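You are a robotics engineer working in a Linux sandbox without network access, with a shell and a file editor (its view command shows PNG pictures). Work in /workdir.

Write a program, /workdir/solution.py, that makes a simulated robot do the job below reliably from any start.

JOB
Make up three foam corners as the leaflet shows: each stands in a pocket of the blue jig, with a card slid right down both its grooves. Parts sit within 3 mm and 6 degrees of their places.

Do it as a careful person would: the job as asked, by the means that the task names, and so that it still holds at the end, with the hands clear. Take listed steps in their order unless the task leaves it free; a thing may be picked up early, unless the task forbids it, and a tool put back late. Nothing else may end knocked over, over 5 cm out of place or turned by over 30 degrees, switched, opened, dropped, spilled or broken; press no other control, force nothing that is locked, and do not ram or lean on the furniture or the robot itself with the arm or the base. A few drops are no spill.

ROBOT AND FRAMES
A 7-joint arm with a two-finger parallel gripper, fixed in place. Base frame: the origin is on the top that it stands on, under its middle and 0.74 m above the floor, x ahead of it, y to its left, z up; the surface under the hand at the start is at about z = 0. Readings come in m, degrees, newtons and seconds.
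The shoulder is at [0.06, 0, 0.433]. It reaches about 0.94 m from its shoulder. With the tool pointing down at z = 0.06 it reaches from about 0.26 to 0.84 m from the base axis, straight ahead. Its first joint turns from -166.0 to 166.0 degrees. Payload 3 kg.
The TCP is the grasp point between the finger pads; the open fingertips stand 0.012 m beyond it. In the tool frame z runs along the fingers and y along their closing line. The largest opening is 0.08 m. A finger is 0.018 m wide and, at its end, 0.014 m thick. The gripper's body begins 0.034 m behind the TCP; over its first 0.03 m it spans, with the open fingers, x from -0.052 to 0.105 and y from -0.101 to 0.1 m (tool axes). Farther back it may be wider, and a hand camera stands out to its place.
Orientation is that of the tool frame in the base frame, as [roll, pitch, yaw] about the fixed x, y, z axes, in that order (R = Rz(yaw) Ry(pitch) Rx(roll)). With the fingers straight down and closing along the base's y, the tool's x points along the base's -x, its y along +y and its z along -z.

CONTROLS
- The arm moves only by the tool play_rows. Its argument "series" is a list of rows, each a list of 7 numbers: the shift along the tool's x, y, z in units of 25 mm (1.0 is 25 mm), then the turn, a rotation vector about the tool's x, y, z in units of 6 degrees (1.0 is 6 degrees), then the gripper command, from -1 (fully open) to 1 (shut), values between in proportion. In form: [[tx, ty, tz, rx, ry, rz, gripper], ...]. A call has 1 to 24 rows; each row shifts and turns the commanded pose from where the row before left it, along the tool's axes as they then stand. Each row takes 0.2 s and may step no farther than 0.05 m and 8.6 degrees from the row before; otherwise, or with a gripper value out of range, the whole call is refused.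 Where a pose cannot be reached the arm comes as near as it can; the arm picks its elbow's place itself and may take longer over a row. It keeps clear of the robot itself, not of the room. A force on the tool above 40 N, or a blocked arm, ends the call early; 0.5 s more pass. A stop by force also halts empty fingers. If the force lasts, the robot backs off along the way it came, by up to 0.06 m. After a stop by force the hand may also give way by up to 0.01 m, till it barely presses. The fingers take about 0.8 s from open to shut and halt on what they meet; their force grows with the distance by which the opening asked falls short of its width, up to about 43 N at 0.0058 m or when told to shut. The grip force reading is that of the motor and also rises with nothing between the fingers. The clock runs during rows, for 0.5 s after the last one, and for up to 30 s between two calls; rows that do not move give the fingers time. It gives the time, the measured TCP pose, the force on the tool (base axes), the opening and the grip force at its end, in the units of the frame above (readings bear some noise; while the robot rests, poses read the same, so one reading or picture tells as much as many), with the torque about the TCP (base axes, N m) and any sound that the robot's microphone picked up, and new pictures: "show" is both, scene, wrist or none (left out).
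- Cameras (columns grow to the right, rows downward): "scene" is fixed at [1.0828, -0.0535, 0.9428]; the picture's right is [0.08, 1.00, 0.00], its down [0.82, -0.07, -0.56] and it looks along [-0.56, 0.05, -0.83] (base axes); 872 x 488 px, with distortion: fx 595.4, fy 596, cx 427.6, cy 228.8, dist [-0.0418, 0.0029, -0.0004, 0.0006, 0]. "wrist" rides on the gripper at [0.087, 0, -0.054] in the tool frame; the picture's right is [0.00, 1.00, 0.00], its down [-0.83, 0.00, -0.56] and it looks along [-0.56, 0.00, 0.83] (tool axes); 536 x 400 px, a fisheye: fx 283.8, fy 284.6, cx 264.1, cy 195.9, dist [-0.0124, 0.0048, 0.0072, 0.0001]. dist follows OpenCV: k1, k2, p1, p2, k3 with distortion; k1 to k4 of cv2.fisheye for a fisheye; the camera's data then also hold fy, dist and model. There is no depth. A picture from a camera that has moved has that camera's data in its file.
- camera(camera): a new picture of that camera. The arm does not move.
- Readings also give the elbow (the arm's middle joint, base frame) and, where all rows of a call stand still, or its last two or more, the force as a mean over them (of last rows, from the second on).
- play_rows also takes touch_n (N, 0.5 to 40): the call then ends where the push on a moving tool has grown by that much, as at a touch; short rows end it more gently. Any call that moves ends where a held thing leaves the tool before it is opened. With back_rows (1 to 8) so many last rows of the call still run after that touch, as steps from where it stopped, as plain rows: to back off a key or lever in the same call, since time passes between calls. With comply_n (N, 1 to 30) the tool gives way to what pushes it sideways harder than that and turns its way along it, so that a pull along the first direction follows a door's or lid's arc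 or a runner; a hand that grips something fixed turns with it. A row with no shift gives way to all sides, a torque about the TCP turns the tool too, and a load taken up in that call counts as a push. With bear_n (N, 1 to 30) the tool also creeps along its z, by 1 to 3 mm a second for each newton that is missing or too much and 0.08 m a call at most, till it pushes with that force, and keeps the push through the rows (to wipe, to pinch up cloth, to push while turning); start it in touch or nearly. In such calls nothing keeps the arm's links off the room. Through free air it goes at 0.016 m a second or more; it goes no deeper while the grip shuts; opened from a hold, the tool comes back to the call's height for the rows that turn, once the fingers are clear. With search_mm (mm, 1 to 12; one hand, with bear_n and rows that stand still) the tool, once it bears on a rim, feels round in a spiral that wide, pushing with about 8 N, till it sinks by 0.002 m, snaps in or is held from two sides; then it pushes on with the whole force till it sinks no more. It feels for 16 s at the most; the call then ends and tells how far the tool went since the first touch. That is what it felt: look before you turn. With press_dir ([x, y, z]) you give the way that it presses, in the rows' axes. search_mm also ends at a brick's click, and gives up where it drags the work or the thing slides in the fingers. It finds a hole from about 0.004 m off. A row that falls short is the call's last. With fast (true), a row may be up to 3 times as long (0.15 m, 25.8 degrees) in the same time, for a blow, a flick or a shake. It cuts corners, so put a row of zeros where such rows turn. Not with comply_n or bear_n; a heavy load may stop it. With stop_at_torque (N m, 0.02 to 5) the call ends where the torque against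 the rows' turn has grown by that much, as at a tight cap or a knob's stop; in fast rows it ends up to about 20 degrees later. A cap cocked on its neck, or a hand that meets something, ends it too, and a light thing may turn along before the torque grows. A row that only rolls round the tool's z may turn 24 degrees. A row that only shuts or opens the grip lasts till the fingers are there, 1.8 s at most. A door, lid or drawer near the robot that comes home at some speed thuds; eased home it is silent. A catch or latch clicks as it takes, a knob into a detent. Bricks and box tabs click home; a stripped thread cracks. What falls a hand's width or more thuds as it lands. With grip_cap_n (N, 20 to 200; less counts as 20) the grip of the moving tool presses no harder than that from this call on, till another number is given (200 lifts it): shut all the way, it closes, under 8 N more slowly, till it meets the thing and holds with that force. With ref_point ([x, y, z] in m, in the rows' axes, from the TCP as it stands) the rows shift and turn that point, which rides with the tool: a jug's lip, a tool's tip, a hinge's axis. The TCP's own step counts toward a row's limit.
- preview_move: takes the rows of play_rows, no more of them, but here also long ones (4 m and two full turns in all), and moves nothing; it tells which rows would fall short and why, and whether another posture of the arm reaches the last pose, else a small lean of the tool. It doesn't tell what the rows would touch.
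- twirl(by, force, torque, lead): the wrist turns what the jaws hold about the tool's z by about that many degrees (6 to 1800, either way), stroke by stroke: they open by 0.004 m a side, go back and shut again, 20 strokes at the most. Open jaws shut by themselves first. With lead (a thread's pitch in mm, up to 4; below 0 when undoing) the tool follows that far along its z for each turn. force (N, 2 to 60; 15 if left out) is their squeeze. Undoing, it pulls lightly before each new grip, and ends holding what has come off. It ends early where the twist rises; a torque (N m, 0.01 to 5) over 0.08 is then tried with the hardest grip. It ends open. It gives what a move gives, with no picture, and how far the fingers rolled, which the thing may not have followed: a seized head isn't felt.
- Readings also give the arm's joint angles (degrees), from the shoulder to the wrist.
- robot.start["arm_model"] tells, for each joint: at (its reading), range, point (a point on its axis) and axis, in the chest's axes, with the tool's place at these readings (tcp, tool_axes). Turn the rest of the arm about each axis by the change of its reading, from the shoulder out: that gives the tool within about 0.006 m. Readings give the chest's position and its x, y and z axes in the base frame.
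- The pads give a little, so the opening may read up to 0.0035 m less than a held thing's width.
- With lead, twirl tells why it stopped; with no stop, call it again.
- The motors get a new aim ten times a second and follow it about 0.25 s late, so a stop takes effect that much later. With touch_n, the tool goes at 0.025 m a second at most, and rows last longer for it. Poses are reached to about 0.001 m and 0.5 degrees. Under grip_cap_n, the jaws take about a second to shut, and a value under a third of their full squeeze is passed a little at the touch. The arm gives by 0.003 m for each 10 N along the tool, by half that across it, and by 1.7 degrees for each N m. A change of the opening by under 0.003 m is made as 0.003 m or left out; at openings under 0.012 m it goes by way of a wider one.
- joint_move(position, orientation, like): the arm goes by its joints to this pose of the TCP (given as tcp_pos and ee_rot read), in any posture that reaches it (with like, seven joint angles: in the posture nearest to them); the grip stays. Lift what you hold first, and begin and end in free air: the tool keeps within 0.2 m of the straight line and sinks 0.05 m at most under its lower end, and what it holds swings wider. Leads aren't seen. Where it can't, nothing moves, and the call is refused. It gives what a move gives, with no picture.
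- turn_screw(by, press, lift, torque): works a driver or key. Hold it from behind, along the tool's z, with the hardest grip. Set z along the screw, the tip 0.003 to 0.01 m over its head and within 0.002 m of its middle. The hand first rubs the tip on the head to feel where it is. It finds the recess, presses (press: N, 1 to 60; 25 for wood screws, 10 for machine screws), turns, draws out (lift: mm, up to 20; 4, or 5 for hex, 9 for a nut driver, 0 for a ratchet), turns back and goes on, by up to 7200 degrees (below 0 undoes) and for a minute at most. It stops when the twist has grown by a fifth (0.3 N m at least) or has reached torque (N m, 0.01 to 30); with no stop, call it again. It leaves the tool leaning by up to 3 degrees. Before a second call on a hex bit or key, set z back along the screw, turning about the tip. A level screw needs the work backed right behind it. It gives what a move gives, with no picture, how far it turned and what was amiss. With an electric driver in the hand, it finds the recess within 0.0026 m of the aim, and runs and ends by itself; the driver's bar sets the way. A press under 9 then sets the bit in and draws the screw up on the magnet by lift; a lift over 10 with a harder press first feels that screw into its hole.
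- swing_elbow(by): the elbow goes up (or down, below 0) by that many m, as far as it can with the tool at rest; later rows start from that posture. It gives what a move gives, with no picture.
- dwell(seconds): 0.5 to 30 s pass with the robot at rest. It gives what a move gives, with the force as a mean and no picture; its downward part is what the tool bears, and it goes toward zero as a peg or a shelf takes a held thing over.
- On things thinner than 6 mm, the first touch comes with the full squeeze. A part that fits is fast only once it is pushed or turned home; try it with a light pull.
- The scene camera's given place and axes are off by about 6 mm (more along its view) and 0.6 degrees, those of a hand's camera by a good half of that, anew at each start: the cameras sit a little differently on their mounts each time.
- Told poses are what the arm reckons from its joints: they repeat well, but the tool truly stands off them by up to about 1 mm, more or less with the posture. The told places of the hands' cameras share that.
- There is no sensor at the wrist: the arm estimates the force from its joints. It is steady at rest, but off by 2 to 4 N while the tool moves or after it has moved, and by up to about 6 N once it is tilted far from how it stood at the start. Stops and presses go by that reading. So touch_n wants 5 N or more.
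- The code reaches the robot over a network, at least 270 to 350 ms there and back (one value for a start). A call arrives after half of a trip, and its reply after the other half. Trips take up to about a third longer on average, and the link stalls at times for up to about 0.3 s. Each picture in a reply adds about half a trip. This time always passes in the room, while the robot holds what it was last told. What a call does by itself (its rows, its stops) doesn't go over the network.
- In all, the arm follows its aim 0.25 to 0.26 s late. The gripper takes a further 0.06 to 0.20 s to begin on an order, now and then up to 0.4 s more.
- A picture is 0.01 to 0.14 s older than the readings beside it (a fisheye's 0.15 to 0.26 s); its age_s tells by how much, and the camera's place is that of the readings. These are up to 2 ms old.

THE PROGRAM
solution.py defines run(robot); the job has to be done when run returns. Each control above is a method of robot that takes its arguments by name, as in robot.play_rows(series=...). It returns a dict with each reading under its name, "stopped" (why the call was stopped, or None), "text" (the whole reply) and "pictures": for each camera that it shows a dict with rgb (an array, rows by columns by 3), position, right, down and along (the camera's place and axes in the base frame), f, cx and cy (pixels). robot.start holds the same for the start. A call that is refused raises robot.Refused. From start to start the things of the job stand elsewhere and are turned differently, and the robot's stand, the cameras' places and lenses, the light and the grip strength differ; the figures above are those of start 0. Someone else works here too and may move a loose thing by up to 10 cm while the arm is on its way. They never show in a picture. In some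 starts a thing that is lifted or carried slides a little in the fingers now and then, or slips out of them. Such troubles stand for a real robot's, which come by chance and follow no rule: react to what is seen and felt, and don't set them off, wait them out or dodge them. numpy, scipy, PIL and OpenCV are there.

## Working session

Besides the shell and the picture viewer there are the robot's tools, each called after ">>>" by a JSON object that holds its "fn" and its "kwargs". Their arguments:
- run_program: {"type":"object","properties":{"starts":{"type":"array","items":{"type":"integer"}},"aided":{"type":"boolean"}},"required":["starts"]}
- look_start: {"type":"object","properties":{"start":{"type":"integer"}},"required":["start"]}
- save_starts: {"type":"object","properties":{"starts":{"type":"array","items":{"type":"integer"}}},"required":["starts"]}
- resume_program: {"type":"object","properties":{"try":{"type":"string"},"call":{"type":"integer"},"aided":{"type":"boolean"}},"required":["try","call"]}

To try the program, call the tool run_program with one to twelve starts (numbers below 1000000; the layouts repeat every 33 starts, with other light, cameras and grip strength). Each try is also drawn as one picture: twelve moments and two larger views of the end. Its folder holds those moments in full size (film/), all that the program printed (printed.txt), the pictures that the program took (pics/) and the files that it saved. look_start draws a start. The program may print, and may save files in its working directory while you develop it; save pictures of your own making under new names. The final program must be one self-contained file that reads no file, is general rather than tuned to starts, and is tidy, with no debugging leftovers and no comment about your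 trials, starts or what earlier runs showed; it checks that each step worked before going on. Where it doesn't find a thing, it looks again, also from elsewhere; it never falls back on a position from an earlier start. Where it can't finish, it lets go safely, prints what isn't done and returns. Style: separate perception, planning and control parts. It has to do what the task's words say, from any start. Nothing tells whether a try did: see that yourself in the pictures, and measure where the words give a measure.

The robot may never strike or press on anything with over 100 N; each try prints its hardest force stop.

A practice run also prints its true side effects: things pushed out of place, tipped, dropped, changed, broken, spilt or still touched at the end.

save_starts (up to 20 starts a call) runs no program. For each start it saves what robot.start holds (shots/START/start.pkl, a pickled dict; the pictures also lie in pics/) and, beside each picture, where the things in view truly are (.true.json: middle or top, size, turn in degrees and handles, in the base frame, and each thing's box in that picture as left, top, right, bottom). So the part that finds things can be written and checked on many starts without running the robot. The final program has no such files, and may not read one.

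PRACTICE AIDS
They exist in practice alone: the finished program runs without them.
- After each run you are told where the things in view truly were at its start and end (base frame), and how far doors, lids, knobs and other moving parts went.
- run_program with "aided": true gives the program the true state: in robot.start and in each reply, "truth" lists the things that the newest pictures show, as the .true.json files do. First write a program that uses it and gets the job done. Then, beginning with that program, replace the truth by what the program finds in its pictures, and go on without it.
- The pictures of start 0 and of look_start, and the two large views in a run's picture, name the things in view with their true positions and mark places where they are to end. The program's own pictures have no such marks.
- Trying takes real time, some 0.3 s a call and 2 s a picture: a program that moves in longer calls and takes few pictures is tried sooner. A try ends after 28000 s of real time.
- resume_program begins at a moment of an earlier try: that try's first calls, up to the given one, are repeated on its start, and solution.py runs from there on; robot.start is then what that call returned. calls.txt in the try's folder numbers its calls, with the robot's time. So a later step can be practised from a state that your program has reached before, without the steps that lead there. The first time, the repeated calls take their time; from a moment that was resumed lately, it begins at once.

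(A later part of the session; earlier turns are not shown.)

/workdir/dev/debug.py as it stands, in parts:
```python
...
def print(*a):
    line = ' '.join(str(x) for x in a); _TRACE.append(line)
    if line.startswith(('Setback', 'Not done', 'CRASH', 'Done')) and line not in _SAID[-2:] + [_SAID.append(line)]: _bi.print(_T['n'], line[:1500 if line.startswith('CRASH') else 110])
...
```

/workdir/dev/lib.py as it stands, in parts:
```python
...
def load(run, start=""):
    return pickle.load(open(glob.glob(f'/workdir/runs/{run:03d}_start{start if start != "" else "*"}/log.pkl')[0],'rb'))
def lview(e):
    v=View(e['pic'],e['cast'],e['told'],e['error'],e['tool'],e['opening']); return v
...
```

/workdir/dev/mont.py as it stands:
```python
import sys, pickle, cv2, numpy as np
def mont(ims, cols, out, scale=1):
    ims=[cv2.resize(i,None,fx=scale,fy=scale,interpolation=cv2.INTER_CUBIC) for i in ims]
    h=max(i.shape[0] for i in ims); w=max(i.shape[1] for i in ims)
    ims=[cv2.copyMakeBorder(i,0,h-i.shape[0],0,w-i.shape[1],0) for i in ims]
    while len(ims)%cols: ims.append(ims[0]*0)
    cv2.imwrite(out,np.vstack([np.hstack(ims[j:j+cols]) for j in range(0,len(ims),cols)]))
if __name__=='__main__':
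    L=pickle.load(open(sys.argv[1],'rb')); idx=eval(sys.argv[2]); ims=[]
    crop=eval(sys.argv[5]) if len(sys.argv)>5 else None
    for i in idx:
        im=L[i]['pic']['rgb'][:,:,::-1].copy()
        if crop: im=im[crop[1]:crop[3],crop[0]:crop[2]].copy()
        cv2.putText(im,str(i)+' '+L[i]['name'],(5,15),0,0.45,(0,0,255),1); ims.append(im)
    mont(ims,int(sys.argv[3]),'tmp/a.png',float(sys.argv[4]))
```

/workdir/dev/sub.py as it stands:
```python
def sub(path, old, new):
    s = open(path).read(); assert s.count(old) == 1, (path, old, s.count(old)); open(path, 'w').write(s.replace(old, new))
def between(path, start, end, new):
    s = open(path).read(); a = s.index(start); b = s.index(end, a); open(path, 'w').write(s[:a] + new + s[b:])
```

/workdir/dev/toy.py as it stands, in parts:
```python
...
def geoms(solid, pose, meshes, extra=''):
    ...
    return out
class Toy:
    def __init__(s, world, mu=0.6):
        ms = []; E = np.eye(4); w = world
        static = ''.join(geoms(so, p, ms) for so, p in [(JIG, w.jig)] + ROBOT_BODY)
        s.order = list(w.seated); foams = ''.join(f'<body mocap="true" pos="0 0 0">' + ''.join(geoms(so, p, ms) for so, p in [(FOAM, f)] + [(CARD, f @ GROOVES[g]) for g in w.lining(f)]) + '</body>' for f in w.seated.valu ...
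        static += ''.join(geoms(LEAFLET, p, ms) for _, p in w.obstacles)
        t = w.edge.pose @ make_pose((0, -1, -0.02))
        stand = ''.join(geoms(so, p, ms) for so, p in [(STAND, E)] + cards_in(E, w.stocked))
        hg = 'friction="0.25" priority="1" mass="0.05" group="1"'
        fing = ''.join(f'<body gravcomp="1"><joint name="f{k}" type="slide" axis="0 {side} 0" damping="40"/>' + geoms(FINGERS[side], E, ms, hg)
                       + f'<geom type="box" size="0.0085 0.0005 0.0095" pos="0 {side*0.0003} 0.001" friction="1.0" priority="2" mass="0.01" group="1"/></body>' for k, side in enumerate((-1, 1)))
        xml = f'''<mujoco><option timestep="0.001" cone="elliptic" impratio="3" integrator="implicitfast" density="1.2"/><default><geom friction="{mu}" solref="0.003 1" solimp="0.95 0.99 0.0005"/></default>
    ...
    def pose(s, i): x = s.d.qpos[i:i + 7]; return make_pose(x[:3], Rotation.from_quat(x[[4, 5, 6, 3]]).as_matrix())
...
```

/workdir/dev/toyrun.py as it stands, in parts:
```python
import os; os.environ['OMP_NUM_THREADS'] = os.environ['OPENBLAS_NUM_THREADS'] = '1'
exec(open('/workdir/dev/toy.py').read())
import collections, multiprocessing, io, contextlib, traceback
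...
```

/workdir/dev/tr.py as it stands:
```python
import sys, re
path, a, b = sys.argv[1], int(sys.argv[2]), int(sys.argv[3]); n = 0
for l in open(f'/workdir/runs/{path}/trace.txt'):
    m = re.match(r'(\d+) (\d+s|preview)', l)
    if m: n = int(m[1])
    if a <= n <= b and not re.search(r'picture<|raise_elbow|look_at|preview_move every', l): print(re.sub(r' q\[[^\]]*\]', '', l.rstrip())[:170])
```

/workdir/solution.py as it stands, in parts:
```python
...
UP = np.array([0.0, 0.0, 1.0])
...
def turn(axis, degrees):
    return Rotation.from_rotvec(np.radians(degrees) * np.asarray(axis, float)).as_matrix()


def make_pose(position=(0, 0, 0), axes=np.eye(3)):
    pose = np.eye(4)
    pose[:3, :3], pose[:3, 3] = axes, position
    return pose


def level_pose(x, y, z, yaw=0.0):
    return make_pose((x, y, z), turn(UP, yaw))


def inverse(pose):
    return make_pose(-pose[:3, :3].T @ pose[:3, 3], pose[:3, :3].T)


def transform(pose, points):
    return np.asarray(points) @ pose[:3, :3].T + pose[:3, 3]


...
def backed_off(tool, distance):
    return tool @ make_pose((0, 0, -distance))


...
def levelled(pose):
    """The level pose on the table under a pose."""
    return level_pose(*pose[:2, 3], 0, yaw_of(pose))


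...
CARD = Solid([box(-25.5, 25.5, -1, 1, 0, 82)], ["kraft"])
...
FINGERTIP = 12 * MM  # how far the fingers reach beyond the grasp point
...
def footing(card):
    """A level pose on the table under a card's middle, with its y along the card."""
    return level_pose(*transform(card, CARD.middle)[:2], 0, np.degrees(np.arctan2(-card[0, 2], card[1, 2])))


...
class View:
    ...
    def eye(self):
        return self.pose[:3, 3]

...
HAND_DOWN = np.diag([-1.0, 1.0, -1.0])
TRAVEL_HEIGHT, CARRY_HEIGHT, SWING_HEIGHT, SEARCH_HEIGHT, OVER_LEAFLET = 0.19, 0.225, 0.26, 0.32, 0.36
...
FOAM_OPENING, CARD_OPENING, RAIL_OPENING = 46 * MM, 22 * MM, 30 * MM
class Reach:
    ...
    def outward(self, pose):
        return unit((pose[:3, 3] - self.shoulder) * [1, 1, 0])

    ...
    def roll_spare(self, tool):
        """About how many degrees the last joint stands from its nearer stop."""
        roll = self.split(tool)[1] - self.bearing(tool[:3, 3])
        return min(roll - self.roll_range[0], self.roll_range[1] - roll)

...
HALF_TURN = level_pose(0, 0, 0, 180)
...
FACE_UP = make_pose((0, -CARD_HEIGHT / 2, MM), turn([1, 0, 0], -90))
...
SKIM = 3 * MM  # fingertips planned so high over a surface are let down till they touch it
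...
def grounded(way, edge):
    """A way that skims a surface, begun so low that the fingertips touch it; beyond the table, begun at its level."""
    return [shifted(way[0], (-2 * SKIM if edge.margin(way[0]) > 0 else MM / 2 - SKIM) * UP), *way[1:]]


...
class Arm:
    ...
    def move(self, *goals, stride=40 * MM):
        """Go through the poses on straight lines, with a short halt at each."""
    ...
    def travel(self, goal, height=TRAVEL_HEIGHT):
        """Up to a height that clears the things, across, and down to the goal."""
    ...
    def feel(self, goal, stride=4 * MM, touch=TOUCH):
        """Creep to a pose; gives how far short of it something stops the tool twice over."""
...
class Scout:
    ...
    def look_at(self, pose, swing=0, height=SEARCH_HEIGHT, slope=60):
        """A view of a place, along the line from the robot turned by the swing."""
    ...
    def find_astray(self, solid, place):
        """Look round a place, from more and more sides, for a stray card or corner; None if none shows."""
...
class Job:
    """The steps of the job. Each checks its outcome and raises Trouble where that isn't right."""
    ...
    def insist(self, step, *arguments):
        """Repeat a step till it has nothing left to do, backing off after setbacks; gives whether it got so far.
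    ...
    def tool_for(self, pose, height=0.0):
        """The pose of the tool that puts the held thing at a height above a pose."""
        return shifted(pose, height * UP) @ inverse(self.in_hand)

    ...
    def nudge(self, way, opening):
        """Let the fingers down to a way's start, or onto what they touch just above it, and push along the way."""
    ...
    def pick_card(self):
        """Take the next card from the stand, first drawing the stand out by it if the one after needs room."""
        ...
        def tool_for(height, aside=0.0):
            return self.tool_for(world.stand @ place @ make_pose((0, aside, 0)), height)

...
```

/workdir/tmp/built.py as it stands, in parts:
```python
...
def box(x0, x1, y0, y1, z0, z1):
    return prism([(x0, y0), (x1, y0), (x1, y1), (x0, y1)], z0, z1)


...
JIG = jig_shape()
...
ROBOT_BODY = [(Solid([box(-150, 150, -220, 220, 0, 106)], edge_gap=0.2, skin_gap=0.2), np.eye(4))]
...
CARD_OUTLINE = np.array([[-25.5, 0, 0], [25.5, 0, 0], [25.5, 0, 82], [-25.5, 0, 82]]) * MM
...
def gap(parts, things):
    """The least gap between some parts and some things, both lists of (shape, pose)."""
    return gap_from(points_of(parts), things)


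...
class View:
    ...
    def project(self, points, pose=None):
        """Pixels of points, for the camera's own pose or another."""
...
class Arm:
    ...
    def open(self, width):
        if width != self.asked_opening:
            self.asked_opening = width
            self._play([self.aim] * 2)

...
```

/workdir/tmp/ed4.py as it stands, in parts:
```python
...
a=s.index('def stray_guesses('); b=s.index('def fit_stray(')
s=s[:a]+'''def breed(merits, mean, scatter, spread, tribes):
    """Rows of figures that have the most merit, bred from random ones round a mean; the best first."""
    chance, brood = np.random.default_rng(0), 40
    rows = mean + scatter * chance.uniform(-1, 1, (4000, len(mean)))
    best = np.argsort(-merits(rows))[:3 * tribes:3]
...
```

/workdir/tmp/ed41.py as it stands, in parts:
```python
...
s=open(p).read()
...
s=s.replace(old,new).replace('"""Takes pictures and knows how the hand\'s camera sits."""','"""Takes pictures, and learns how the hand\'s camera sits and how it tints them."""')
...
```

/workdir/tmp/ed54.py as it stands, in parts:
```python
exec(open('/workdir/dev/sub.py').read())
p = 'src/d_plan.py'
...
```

View /workdir/tmp/a.png

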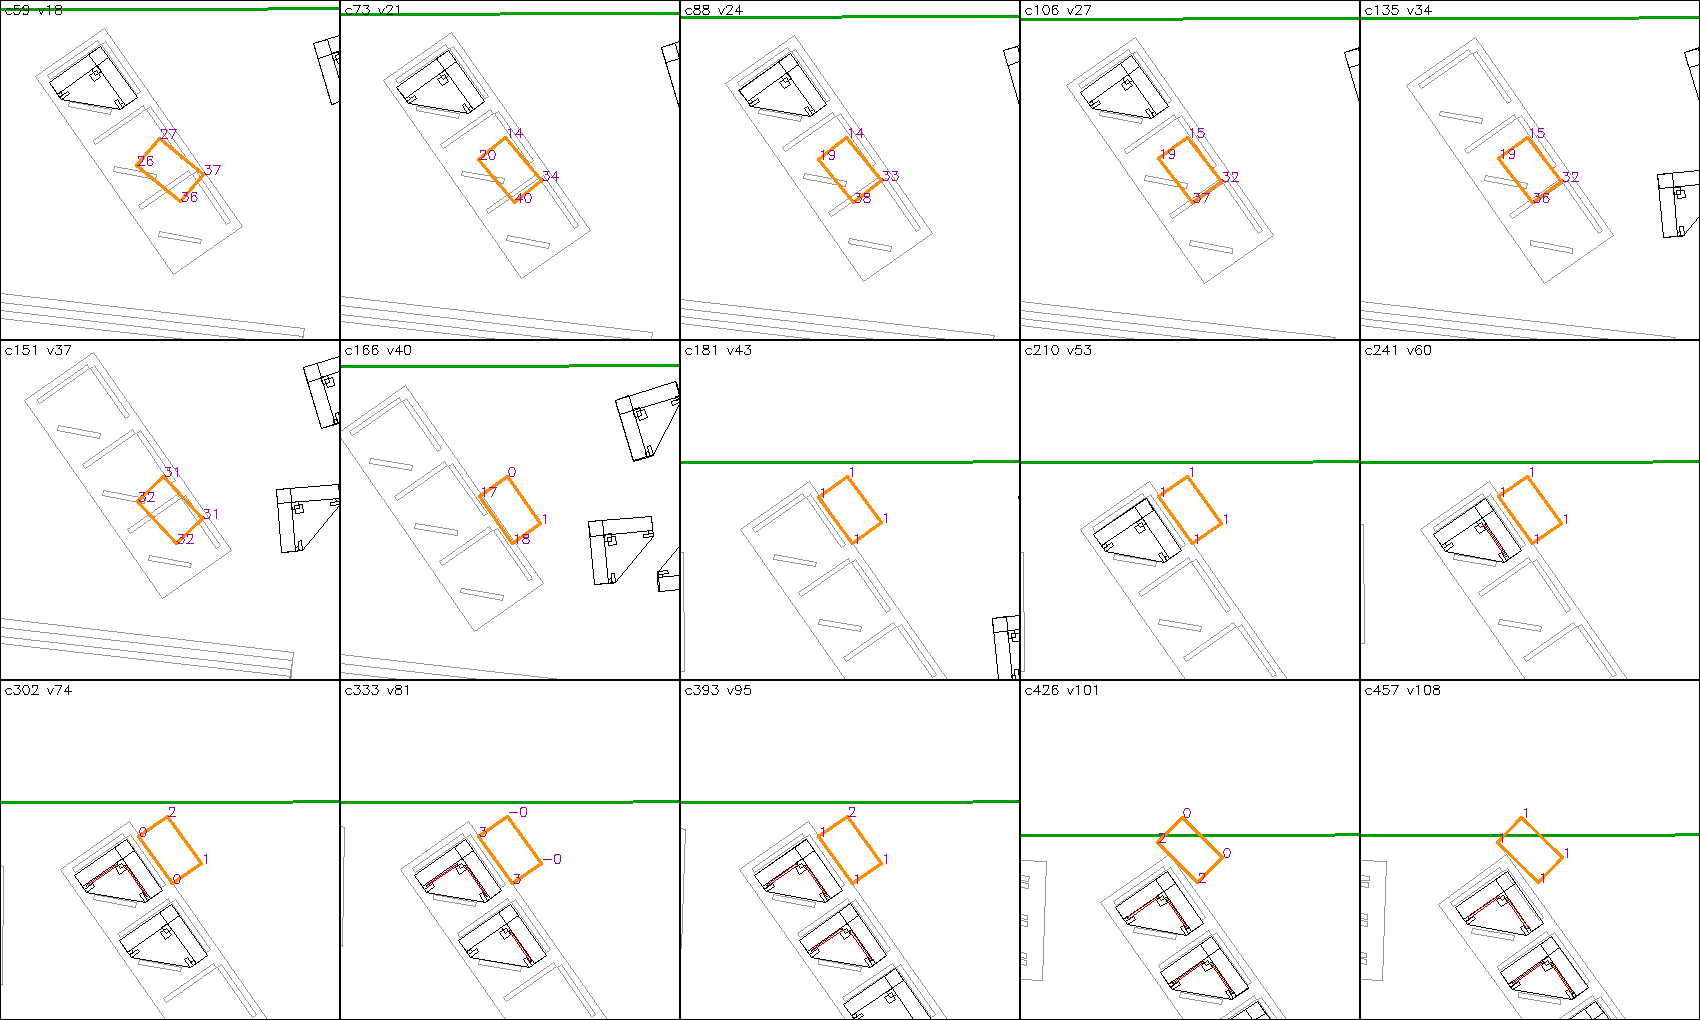

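View /workdir/runs/070_start1/film.png

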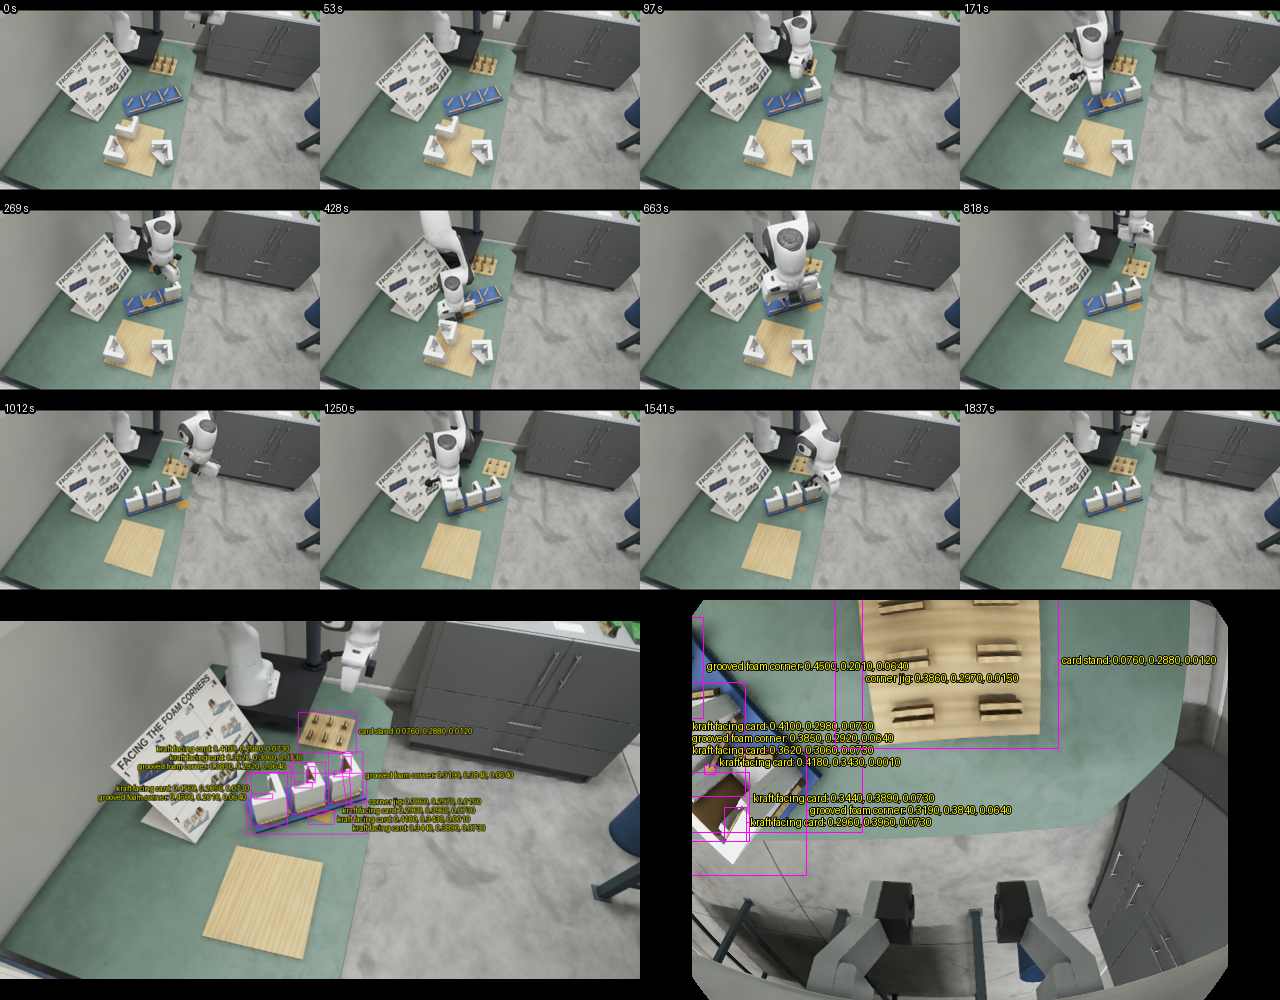

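```bash
cd /workdir && python3 dev/tr.py 070_start1 59 106 | cut -c1-200 | grep -v VIEW | head -70; echo ......; python3 dev/tr.py 070_start1 411 420 | cut -c1-200; echo ....; python3 dev/tr.py 070_start1 457 490 | cut -c1-220
```

```text
Done card v3/18 0.86 [434. 272.  31.] t83 n7
Done None 1s
61 148s open<scoop_card<try_scoop n2 p[367.9 327.3 210.3] r[-179.9, -4.4, 139.0] w40.1 F[0.3, 0.0, -1.1]
62 153s move<travel<scoop_card n18 p[461.5 233.3  74.5] r[149.0, 1.4, -128.8] w40.1 F[0.6, 0.9, -0.5]
63 155s feel<scoop_card<try_scoop n8 p[449.8 243.4  49.6] r[149.1, 1.4, -128.8] w40.1 F[0.4, 0.1, -1.2]
64 158s creep<scoop_card<try_scoop n7 p[422.6 263.3  77.4] r[149.1, 1.4, -128.8] w40.1 F[0.7, -0.6, 0.5]
65 160s pinch<take<scoop_card n2 p[422.9 263.2  77.5] r[149.1, 1.4, -128.8] w0.0 F[0.8, -0.5, 0.4]
66 162s move<scoop_card<try_scoop n3 p[433.2 254.5  99.1] r[149.1, 1.4, -128.9] w0.0 F[1.0, 0.3, -0.5]
67 163s move<scoop_card<try_scoop n4 p[432.7 254.7 177.8] r[149.0, 1.2, -128.9] w0.0 F[1.3, -0.2, -1.6]
Done scoop end o40 lean 31 slant 0 False w0.0
Done card v3/21 0.89 [423. 279.  27.] t76 n15
Done None 0s
75 183s open<scoop_card<try_scoop n2 p[383.3 319.4 209.7] r[180.0, -4.1, 136.8] w40.1 F[0.5, -0.4, 0.8]
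76 187s move<travel<scoop_card n16 p[446.4 259.1  73.3] r[171.9, -6.6, -141.5] w40.1 F[-0.5, -1.2, 0.2]
77 190s feel<scoop_card<try_scoop n8 p[440.2 260.2  43. ] r[171.9, -6.6, -141.5] w40.1 F[1.0, 0.6, 0.7]
78 194s creep<scoop_card<try_scoop n10 p[410.4 306.3  89.1] r[171.9, -6.6, -141.5] w40.1 F[-0.1, -0.7, -0.1]
79 196s pinch<take<scoop_card n2 p[410.5 306.2  89.3] r[171.9, -6.6, -141.5] w0.0 F[0.0, -0.7, -0.1]
80 197s move<scoop_card<try_scoop n3 p[414.6 304.8 113.9] r[171.9, -6.5, -141.5] w0.0 F[0.1, -0.1, -1.0]
81 199s move<scoop_card<try_scoop n3 p[414.9 305.1 178.2] r[172.0, -6.5, -141.6] w0.0 F[0.2, 0.4, 0.4]
Done scoop end o40 lean 10 slant 0 False w0.0
Done card v3/24 0.88 [420. 283.  26.] t77 n14
Done None 0s
90 219s open<scoop_card<try_scoop n2 p[360.6 345.5 209.6] r[-179.9, -4.0, 141.5] w40.1 F[0.8, -1.0, -0.1]
91 225s move<travel<scoop_card n24 p[407.9 283.2 196.1] r[176.7, 7.4, -48.2] w40.1 F[0.3, 0.6, -0.9]
92 229s move<travel<scoop_card n16 p[432.5 253.2  79.2] r[-170.8, 5.5, 37.5] w40.1 F[-0.5, 0.3, 0.7]
94 233s feel<scoop_card<try_scoop n8 p[427.1 254.7  49.1] r[-170.8, 5.5, 37.4] w40.1 F[0.3, -0.6, 0.2]
95 237s creep<scoop_card<try_scoop n10 p[397.1 301.8  90.5] r[-170.8, 5.5, 37.4] w40.1 F[0.3, -0.8, 0.1]
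96 239s pinch<take<scoop_card n2 p[397.1 301.6  90.7] r[-170.8, 5.5, 37.4] w0.0 F[0.3, -0.7, 0.0]
97 240s move<scoop_card<try_scoop n3 p[401.1 299.3 114.6] r[-170.8, 5.5, 37.4] w0.0 F[0.4, -0.7, -0.9]
98 242s move<scoop_card<try_scoop n3 p[400.5 299.7 178.2] r[-170.8, 5.5, 37.3] w0.0 F[0.7, 0.0, -1.5]
Done scoop end o40 lean 11 slant 0 False w0.0
Done card v3/27 0.85 [418. 285.  26.] t102 n13
Done None 0s
Done make_room False [ 76. 288.]
Done None 0s
   grasp (0, 0, 0, 'spare 291.7')
......
   VIEW 98 wrist
Done card v3/98 0.86 [356. 485.   1.] t90 n1
413 972s open<scoop_card<try_scoop n2 p[295.4 517.  209.4] r[-179.9, -4.4, 159.2] w27.9 F[0.4, -0.5, -0.7]  stops so far: 1, the hardest at 40 N
414 976s move<travel<scoop_card n17 p[316.2 528.1  34.8] r[-135.4, -1.3, -136.7] w27.9 F[0.1, -0.4, -0.7]  stops so far: 1, the hardest at 40 N
416 980s feel<scoop_card<try_scoop n8 p[329.8 512.5  14.4] r[-135.5, -1.3, -136.1] w27.9 F[-0.2, 1.1, -0.5]  stops so far: 1, the hardest at 40 N
417 983s creep<scoop_card<try_scoop n7 p[349.5 493.5  53.7] r[-135.5, -1.3, -136.1] w27.9 F[-1.1, 0.2, -0.7]  stops so far: 1, the hardest at 40 N
418 985s pinch<take<scoop_card n2 p[349.4 493.4  53.9] r[-135.5, -1.3, -136.6] w0.0 F[-0.9, 0.2, -0.5]  stops so far: 1, the hardest at 40 N
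419 986s move<scoop_card<try_scoop n3 p[338.1 506.1  71.6] r[-135.5, -1.3, -136.6] w0.0 F[0.3, -0.2, 0.0]  stops so far: 1, the hardest at 40 N
420 988s move<scoop_card<try_scoop n5 p[337.7 506.7 178.2] r[-135.6, -1.3, -136.5] w0.0 F[-0.6, 0.1, -0.8]  stops so far: 1, the hardest at 40 N
Done scoop end o28 lean 45 slant 0 False w0.0
....
   VIEW 108 wrist
Done card v3/108 0.88 [368. 480.   1.] t90 n1
Done None 8s
Done make_room False [ 75. 381.]
Done nudge0 L0 [340. 542.  12.] > [566. 230.] 0 17s
458 1098s open<nudge<try_nudge n2 p[309.6 503.7 210.2] r[179.8, -4.3, 157.5] w0.0 F[0.0, 0.1, -1.6]  stops so far: 1, the hardest at 40 N
459 1104s move<travel<nudge n24 p[331.9 532.4 195.2] r[179.6, 1.1, -28.9] w0.0 F[-0.2, 0.7, -2.2]  stops so far: 1, the hardest at 40 N
460 1107s move<travel<nudge n12 p[340.7 542.7 115.6] r[180.0, -0.1, 35.7] w0.0 F[-0.3, 1.0, -0.7]  stops so far: 1, the hardest at 40 N
462 1114s feel<nudge<try_nudge n24 p[340.  542.1  21.4] r[180.0, -0.1, 35.7] w0.0 F[0.2, 0.1, -0.7]  stops so far: 1, the hardest at 40 N
463 1116s feel<nudge<try_nudge n6 p[340.2 542.7  12.2] r[-179.9, -0.1, 35.7] w0.0 F[-0.1, -0.4, -1.0]  stops so far: 1, the hardest at 40 N
464 1127s creep<nudge<try_nudge n24 p[480.4 347.6  13. ] r[-179.9, -0.1, 35.7] w0.0 F[-1.6, 0.6, -1.2]  stops so far: 1, the hardest at 40 N
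465 1134s creep<nudge<try_nudge n15 p[566.1 230.3  13. ] r[180.0, -0.1, 35.6] w0.0 F[0.0, 0.6, -0.5]  stops so far: 1, the hardest at 40 N
466 1135s move<back_up<nudge n2 p[565.8 230.6  32.6] r[180.0, -0.1, 35.7] w0.0 F[0.5, 0.4, -1.2]  stops so far: 1, the hardest at 40 N
   VIEW 109 wrist
   VIEW 110 wrist
   VIEW 111 wrist
   stray None 3 [([418, 343, 1], 90)]
   VIEW 112 wrist
   stray None 4 [([418, 343, 1], 90)]
   VIEW 113 wrist
   stray None 5 [([418, 343, 1], 90)]
   VIEW 114 wrist
   stray None 6 [([418, 343, 1], 90)]
   VIEW 115 wrist
   VIEW 116 wrist
   VIEW 117 wrist
   stray None 3 [([418, 343, 1], 90)]
```

```bash
cd /workdir && cat > tmp/t13.py <<'EOF'
exec(open('/workdir/dev/lib.py').read())
L = load(70, 1)
for k in (100, 108, 111, 114):
    print(k, [{a: b for a, b in t.items() if a != 'box'} for t in L[k]['truth'] if t['name'] == 'corner jig' or t['tilt'] > 80 and t['tilt'] < 100])
ims = []
for k in (109, 110, 111, 112, 113, 114):
    v = lview(L[k]); u = v.project(np.array([[0.43, 0.35, 0.0]]))[0].astype(int)
    im = L[k]['pic']['rgb'][:, :, ::-1]
    im = cv2.copyMakeBorder(im, 100, 100, 100, 100, 0)[u[1] + 30:u[1] + 170, u[0] + 20:u[0] + 180]
    if im.shape[:2] == (140, 160): ims.append(cv2.resize(im, None, fx=3, fy=3, interpolation=cv2.INTER_CUBIC))
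ims += [ims[0] * 0] * (-len(ims) % 3)
cv2.imwrite('tmp/a.png', np.vstack([np.hstack(ims[j:j + 3]) for j in range(0, len(ims), 3)]))
EOF
python3 tmp/t13.py
```

```text
100 [{'name': 'corner jig', 'centre': [0.386, 0.297, 0.015], 'size': [0.345, 0.12, 0.03], 'yaw': -54.0, 'tilt': 0, 'foot_top_z': [0.0, 0.03]}, {'name': 'kraft facing card', 'centre': [0.366, 0.48, 0.001], 'size': [0.051, 0.002, 0.082], 'yaw': 45.0, 'tilt': 90, 'foot_top_z': [0.0, 0.002]}]
108 [{'name': 'corner jig', 'centre': [0.386, 0.297, 0.015], 'size': [0.345, 0.12, 0.03], 'yaw': -54.0, 'tilt': 0, 'foot_top_z': [0.0, 0.03]}, {'name': 'kraft facing card', 'centre': [0.366, 0.48, 0.001], 'size': [0.051, 0.002, 0.082], 'yaw': 45.0, 'tilt': 90, 'foot_top_z': [0.0, 0.002]}]
111 [{'name': 'corner jig', 'centre': [0.386, 0.297, 0.015], 'size': [0.345, 0.12, 0.03], 'yaw': -54.0, 'tilt': 0, 'foot_top_z': [0.0, 0.03]}, {'name': 'kraft facing card', 'centre': [0.418, 0.343, 0.001], 'size': [0.051, 0.002, 0.082], 'yaw': -5.0, 'tilt': 90, 'foot_top_z': [0.0, 0.002]}]
114 [{'name': 'corner jig', 'centre': [0.386, 0.297, 0.015], 'size': [0.345, 0.12, 0.03], 'yaw': -54.0, 'tilt': 0, 'foot_top_z': [0.0, 0.03]}, {'name': 'kraft facing card', 'centre': [0.418, 0.343, 0.001], 'size': [0.051, 0.002, 0.082], 'yaw': -5.0, 'tilt': 90, 'foot_top_z': [0.0, 0.002]}]
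```

View /workdir/tmp/a.png

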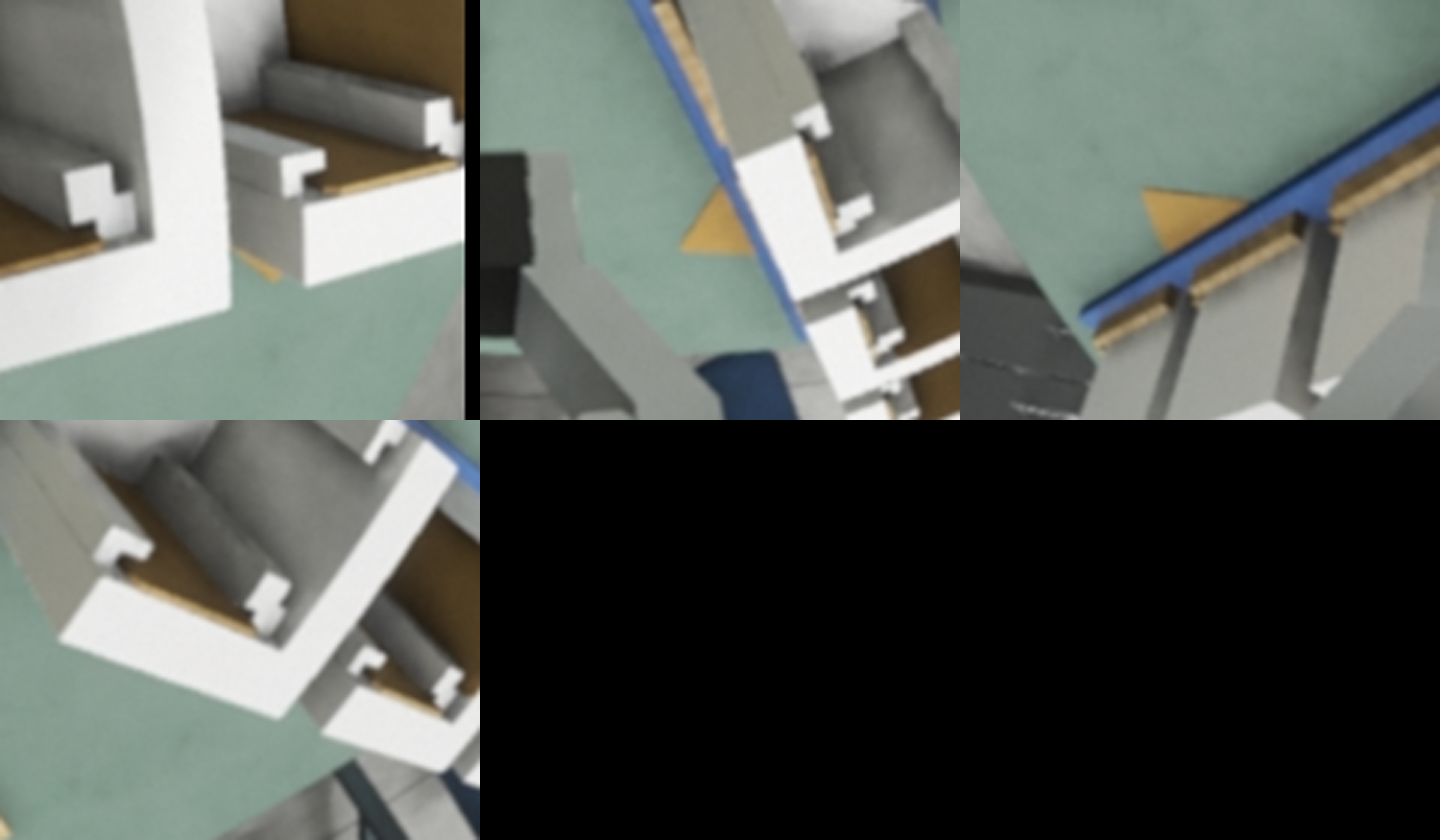

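```bash
cd /workdir && cat > dev/exp13.py <<'EOF'


def _work(s):
    s.insist(s.scout.survey); w = s.world
    def say(tag):
        print('Done', tag, [(t['name'][:6], (np.round(transform(inverse(levelled(w.jig)), t['centre']) * 1e3)).tolist(), t['yaw'], t['tilt']) for t in _T['truth'] if t['name'] in ('corner jig',) or t['name'].startswith('kraft') and t['tilt'] > 20 and t['tilt'] < 160])
    jig = levelled(w.jig)
    side = 1 if jig[:3, 1] @ s.reach.outward(jig) < 0 else -1
    for x in (0.0, 0.14):
        x *= np.sign(jig[:3, 0] @ w.edge.pose[:3, 1])
        s.pick_card()
        frame = jig @ level_pose(x, side * 0.06, 0, 0 if side > 0 else 180)   # y away from the jig
        place = frame @ make_pose((0, 0.015, 0.003), turn([1, 0, 0], -25))
        place = max((place, place @ HALF_TURN), key=lambda p: s.reach.roll_spare(s.tool_for(p)))
        s.arm.travel(s.tool_for(place, 0.02), CARRY_HEIGHT); s.arm.feel(s.tool_for(place))
        s.arm.open(0.05); s.held = None; s.arm.move(backed_off(s.arm.aim, 0.05))
        card = s.scout.find_astray(CARD, frame @ level_pose(0, 0.055, 0) @ FACE_UP); say('laid')
        local = inverse(frame) @ footing(card)
        hand = make_pose((FINGERTIP + SKIM) * UP, HAND_DOWN)
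        way = [frame @ level_pose(local[0, 3], y, 0, 90) @ hand for y in np.arange(local[1, 3] + 0.06, 0.04, -0.006)]
        way = max(([p @ f for p in way] for f in (np.eye(4), HALF_TURN)), key=lambda ps: s.reach.roll_spare(ps[0]))
        s.nudge(grounded(way, w.edge), CARD_OPENING)
        s.scout.look_at(frame, 0, 0.21); say('pushed')
    return []
Job.work = _work
EOF
cat src/*.py dev/debug.py dev/exp13.py > solution.py
```

```text
(no output)
```

>>> {"fn": "run_program", "kwargs": {"starts": [12,20], "aided": true}}

```text
start 12: the program ran to its end; ended at 192 s after 83 calls; force stops 0; side effects: none; picture: runs/071_start12/film.png
truly, at the start (base frame, m): corner jig middle [0.427, 0.342, 0.015], turned 104.0 degrees; grooved foam corner middle [0.893, 0.227, 0.056], turned -156.0 degrees; kraft facing card middle [0.217, 0.394, 0.047], turned 180.0 degrees; kraft facing card middle [0.217, 0.335, 0.047], turned 180.0 degrees; grooved foam corner middle [0.726, 0.312, 0.056], turned 69.0 degrees; kraft facing card middle [0.217, 0.284, 0.047], turned 180.0 degrees; kraft facing card middle [0.133, 0.39, 0.047], turned 180.0 degrees; grooved foam corner middle [0.816, 0.487, 0.053], turned 99.0 degrees; kraft facing card middle [0.133, 0.335, 0.047], turned 180.0 degrees; kraft facing card middle [0.133, 0.28, 0.047], turned 180.0 degrees; corner leaflet middle [0.457, 0.009, 0.133], turned -175.0 degrees
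truly, at the end (base frame, m): corner jig middle [0.427, 0.342, 0.015], turned 104.0 degrees; grooved foam corner middle [0.893, 0.227, 0.056], turned -156.0 degrees; kraft facing card middle [0.305, 0.315, 0.001], turned 102.0 degrees; kraft facing card middle [0.216, 0.337, 0.047], turned 180.0 degrees; grooved foam corner middle [0.726, 0.312, 0.056], turned 69.0 degrees; kraft facing card middle [0.216, 0.284, 0.047], turned 180.0 degrees; kraft facing card middle [0.286, 0.453, 0.004], turned 105.0 degrees; grooved foam corner middle [0.816, 0.487, 0.053], turned 99.0 degrees; kraft facing card middle [0.133, 0.335, 0.047], turned 180.0 degrees; kraft facing card middle [0.133, 0.28, 0.047], turned 180.0 degrees; card stand middle [0.175, 0.337, 0.012], turned 180.0 degrees; corner leaflet middle [0.457, 0.009, 0.133], turned -175.0 degrees
43 Done card v3/10 0.90 [306. 316.   0.] t90 n1 
43 Done laid [('corner', [-1.0, 1.0, 15.0], 104.0, 0), ('kraft ', [2.0, 126.0, 1.0], 102.0, 90)]
52 Done pushed [('corner', [-1.0, 1.0, 15.0], 104.0, 0), ('kraft ', [2.0, 126.0, 1.0], 102.0, 90)]
70 Done card v3/15 0.92 [287. 455.   4.] t89 n7 
70 Done laid [('corner', [-1.0, 1.0, 15.0], 104.0, 0), ('kraft ', [2.0, 126.0, 1.0], 102.0, 90), ('kraft ', [141.
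82 Done pushed [('corner', [-1.0, 1.0, 15.0], 104.0, 0), ('kraft ', [2.0, 126.0, 1.0], 102.0, 90), ('kraft ', [14
83 Done: three corners are made up.

start 20: the program ran to its end; ended at 152 s after 60 calls; force stops 1, the hardest at 40 N; side effects: fc card4 is still touched; fc card3 is still touched; picture: runs/071_start20/film.png
truly, at the start (base frame, m): corner jig middle [0.448, 0.305, 0.015], turned 144.0 degrees; grooved foam corner middle [0.858, 0.225, 0.056], turned -176.0 degrees; kraft facing card middle [0.217, 0.344, 0.047], turned 180.0 degrees; kraft facing card middle [0.217, 0.285, 0.047], turned 180.0 degrees; grooved foam corner middle [0.732, 0.227, 0.056], turned -88.0 degrees; kraft facing card middle [0.217, 0.234, 0.047], turned 180.0 degrees; kraft facing card middle [0.133, 0.34, 0.047], turned 180.0 degrees; grooved foam corner middle [0.779, 0.422, 0.055], turned 50.0 degrees; kraft facing card middle [0.133, 0.285, 0.047], turned 180.0 degrees; kraft facing card middle [0.133, 0.23, 0.047], turned 180.0 degrees; card stand middle [0.175, 0.287, 0.012], turned 180.0 degrees
truly, at the end (base frame, m): corner jig middle [0.448, 0.305, 0.015], turned 144.0 degrees; grooved foam corner middle [0.858, 0.225, 0.056], turned -176.0 degrees; kraft facing card middle [0.416, 0.262, 0.001], turned 144.0 degrees; kraft facing card middle [0.217, 0.286, 0.047], turned -180.0 degrees; grooved foam corner middle [0.732, 0.227, 0.056], turned -88.0 degrees; kraft facing card middle [0.216, 0.232, 0.047], turned 179.0 degrees; kraft facing card middle [0.279, 0.314, 0.064], turned 144.0 degrees; grooved foam corner middle [0.779, 0.422, 0.055], turned 50.0 degrees; kraft facing card middle [0.133, 0.286, 0.047], turned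 -180.0 degrees; kraft facing card middle [0.133, 0.231, 0.047], turned -180.0 degrees; card stand middle [0.175, 0.287, 0.012], turned -180.0 degrees; corner leaflet middle [0.515, -0.02, 0.133], turned 178.0 degrees
41 Done card v3/10 0.91 [384. 216.   0.] t89 n1 
41 Done laid [('corner', [1.0, 1.0, 15.0], 144.0, 0), ('kraft ', [0.0, 112.0, 1.0], 144.0, 90)]
52 Done pushed [('corner', [1.0, 1.0, 15.0], 144.0, 0), ('kraft ', [1.0, 55.0, 1.0], 144.0, 90)]
60 CRASH Traceback (most recent call last):
  File "solution.py", line 3153, in run
    try: _run(_Robot(robot))
         ~~~~^^^^^^^^^^^^^^^
  File "solution.py", line 3045, in run
    undone = job.work()
  File "solution.py", line 3174, in _work
    s.arm.travel(s.tool_for(place, 0.02), CARRY_HEIGHT); s.arm.feel(s.tool_for(place))
    ~~~~~~~~~~~~^^^^^^^^^^^^^^^^^^^^^^^^^^^^^^^^^^^^^^^
  File "solution.py", line 1983, in travel
    self.move(above, over, goal)
    ~~~~~~~~~^^^^^^^^^^^^^^^^^^^
  File "solution.py", line 1972, in move
    raise Trouble(stop)
<run_path>.Trouble: stopped in row 15: the force on the tool passed its limit at 40 N (the readings are from after the stop); the commanded pose is now the measured one
```

```bash
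cd /workdir && python3 dev/tr.py 071_start20 41 52 | cut -c1-200; python3 - <<'EOF'
exec(open('/workdir/dev/lib.py').read())
L = load(71, 20)
ims = []
for k in range(8, len(L)):
    im = L[k]['pic']['rgb'][:, :, ::-1]; ims.append(cv2.resize(im, None, fx=1.4, fy=1.4, interpolation=cv2.INTER_CUBIC))
cv2.imwrite('tmp/a.png', np.vstack([np.hstack(ims[j:j + 2]) for j in range(0, 4, 2)]))
EOF
```

```text
   VIEW 10 wrist
Done card v3/10 0.91 [384. 216.   0.] t89 n1
Done laid [('corner', [1.0, 1.0, 15.0], 144.0, 0), ('kraft ', [0.0, 112.0, 1.0], 144.0, 90)]
42 108s open<nudge<run n2 p[339.3 256.9 210.6] r[-179.9, -4.3, 133.7] w22.3 F[2.1, -1.7, -0.5]
43 112s move<travel<nudge n17 p[349.6 168.2 114.7] r[-180.0, 0.0, -126.4] w22.3 F[0.3, -1.3, 0.6]
44 118s feel<nudge<run n24 p[349.  168.4  20.9] r[-180.0, 0.0, -126.5] w22.3 F[0.8, -0.2, 1.2]
45 119s feel<nudge<run n1 p[349.4 167.9  17.6] r[-180.0, 0.0, -126.5] w22.3 F[0.2, -0.4, 1.7]
46 121s feel<nudge<run n6 p[349.1 167.9  12.6] r[-180.0, 0.0, -126.5] w22.3 F[1.1, -0.9, 2.3] STOP stopped in row 6: the force on the tool changed by as much as was asked
47 122s feel<nudge<run n1 p[349.2 168.2  15.1] r[-180.0, 0.0, -126.5] w22.3 F[1.9, -0.3, 0.6]
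48 124s feel<nudge<run n5 p[348.9 167.6  12.4] r[-180.0, 0.0, -126.0] w22.3 F[1.5, 0.2, 1.5] STOP stopped in row 5: the force on the tool changed by as much as was asked;
49 127s creep<nudge<run n11 p[387.9 221.4  12.5] r[-180.0, -0.1, -126.5] w22.3 F[-1.1, -1.8, 0.4]
50 129s move<back_up<nudge n3 p[387.6 221.   32.3] r[-180.0, 0.0, -126.5] w22.3 F[1.1, -1.2, -1.6]
   VIEW 11 wrist
Done pushed [('corner', [1.0, 1.0, 15.0], 144.0, 0), ('kraft ', [1.0, 55.0, 1.0], 144.0, 90)]
```

View /workdir/tmp/a.png

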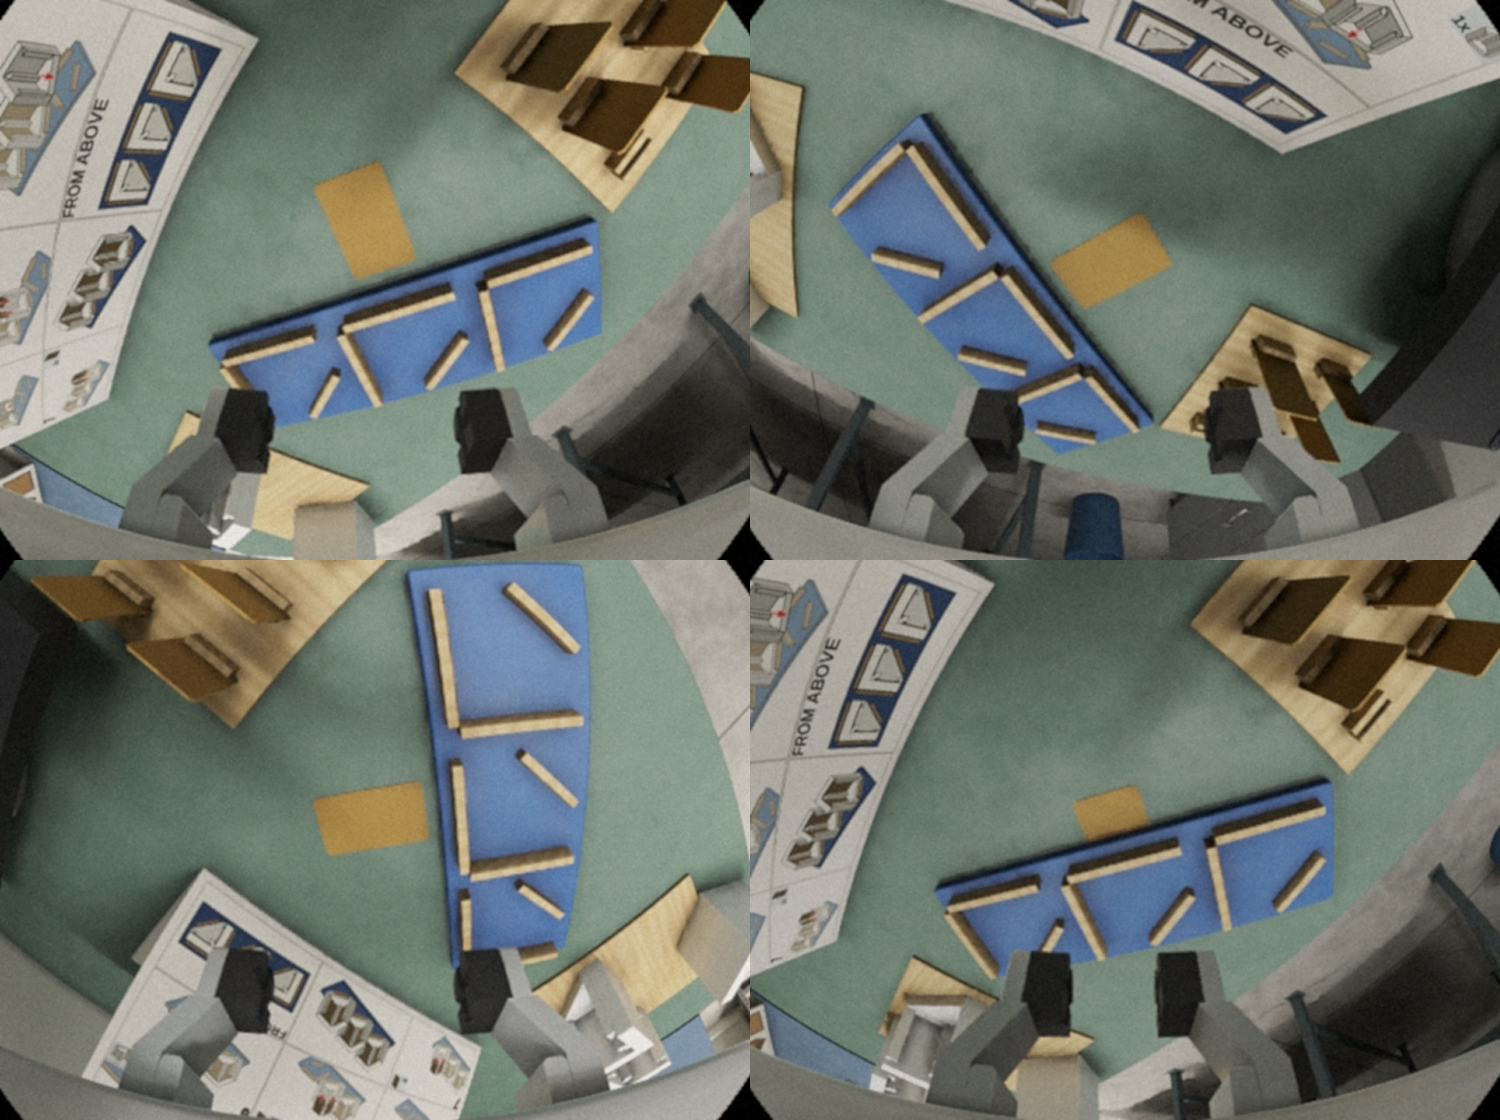

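```bash
cd /workdir && cat > tmp/ed55.py <<'EOF'
exec(open('/workdir/dev/sub.py').read())
T = 'dev/toy.py'
sub(T, "static = ''.join(geoms(so, p, ms) for so, p in [(JIG, w.jig)] + ROBOT_BODY)", "static = ''.join(geoms(so, p, ms) for so, p in [(FOOTED, w.jig)] + ROBOT_BODY)")
sub(T, "class Toy:", "FOOTED = types.SimpleNamespace(prisms=[box(-172.5, 172.5, -60, 60, 2.6, 14)] + JIG.prisms[1:] + [box(x - 7, x + 7, y - 7, y + 7, 0, 3) for x in (-158, 158) for y in (-46, 46)])\nif os.environ.get('PATCH'): exec(open(os.environ['PATCH']).read())\nclass Toy:")
EOF
python3 tmp/ed55.py; python3 - <<'EOF'
exec(open('/workdir/dev/lib.py').read())
out = pickle.load(open('tmp/toy_k.pkl', 'rb')); sel = []
for r in out:
    for kind, card, way, things in r['log']:
        jig = [p for n, p in things if n == 'JIG'][0]
        if transform(card, CARD_OUTLINE)[:, 2].max() < 0.005 and gap([(CARD, card)], [(JIG, jig)]) < 0.015: sel.append(r['seed']); break
print(len(sel), sum(r['time'] for r in out if r['seed'] in sel)); open('tmp/flat.txt', 'w').write(str(sorted(sel)))
EOF
echo "def guided_pushes(*a): return []" > tmp/p_noguide.py
(nohup sh -c 'python3 dev/toyrun.py l "$(cat tmp/flat.txt)"; PATCH=tmp/p_noguide.py python3 dev/toyrun.py m "$(cat tmp/flat.txt)"' > tmp/l.out 2>&1 &)
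```

```text
96 3110.122842311859
```

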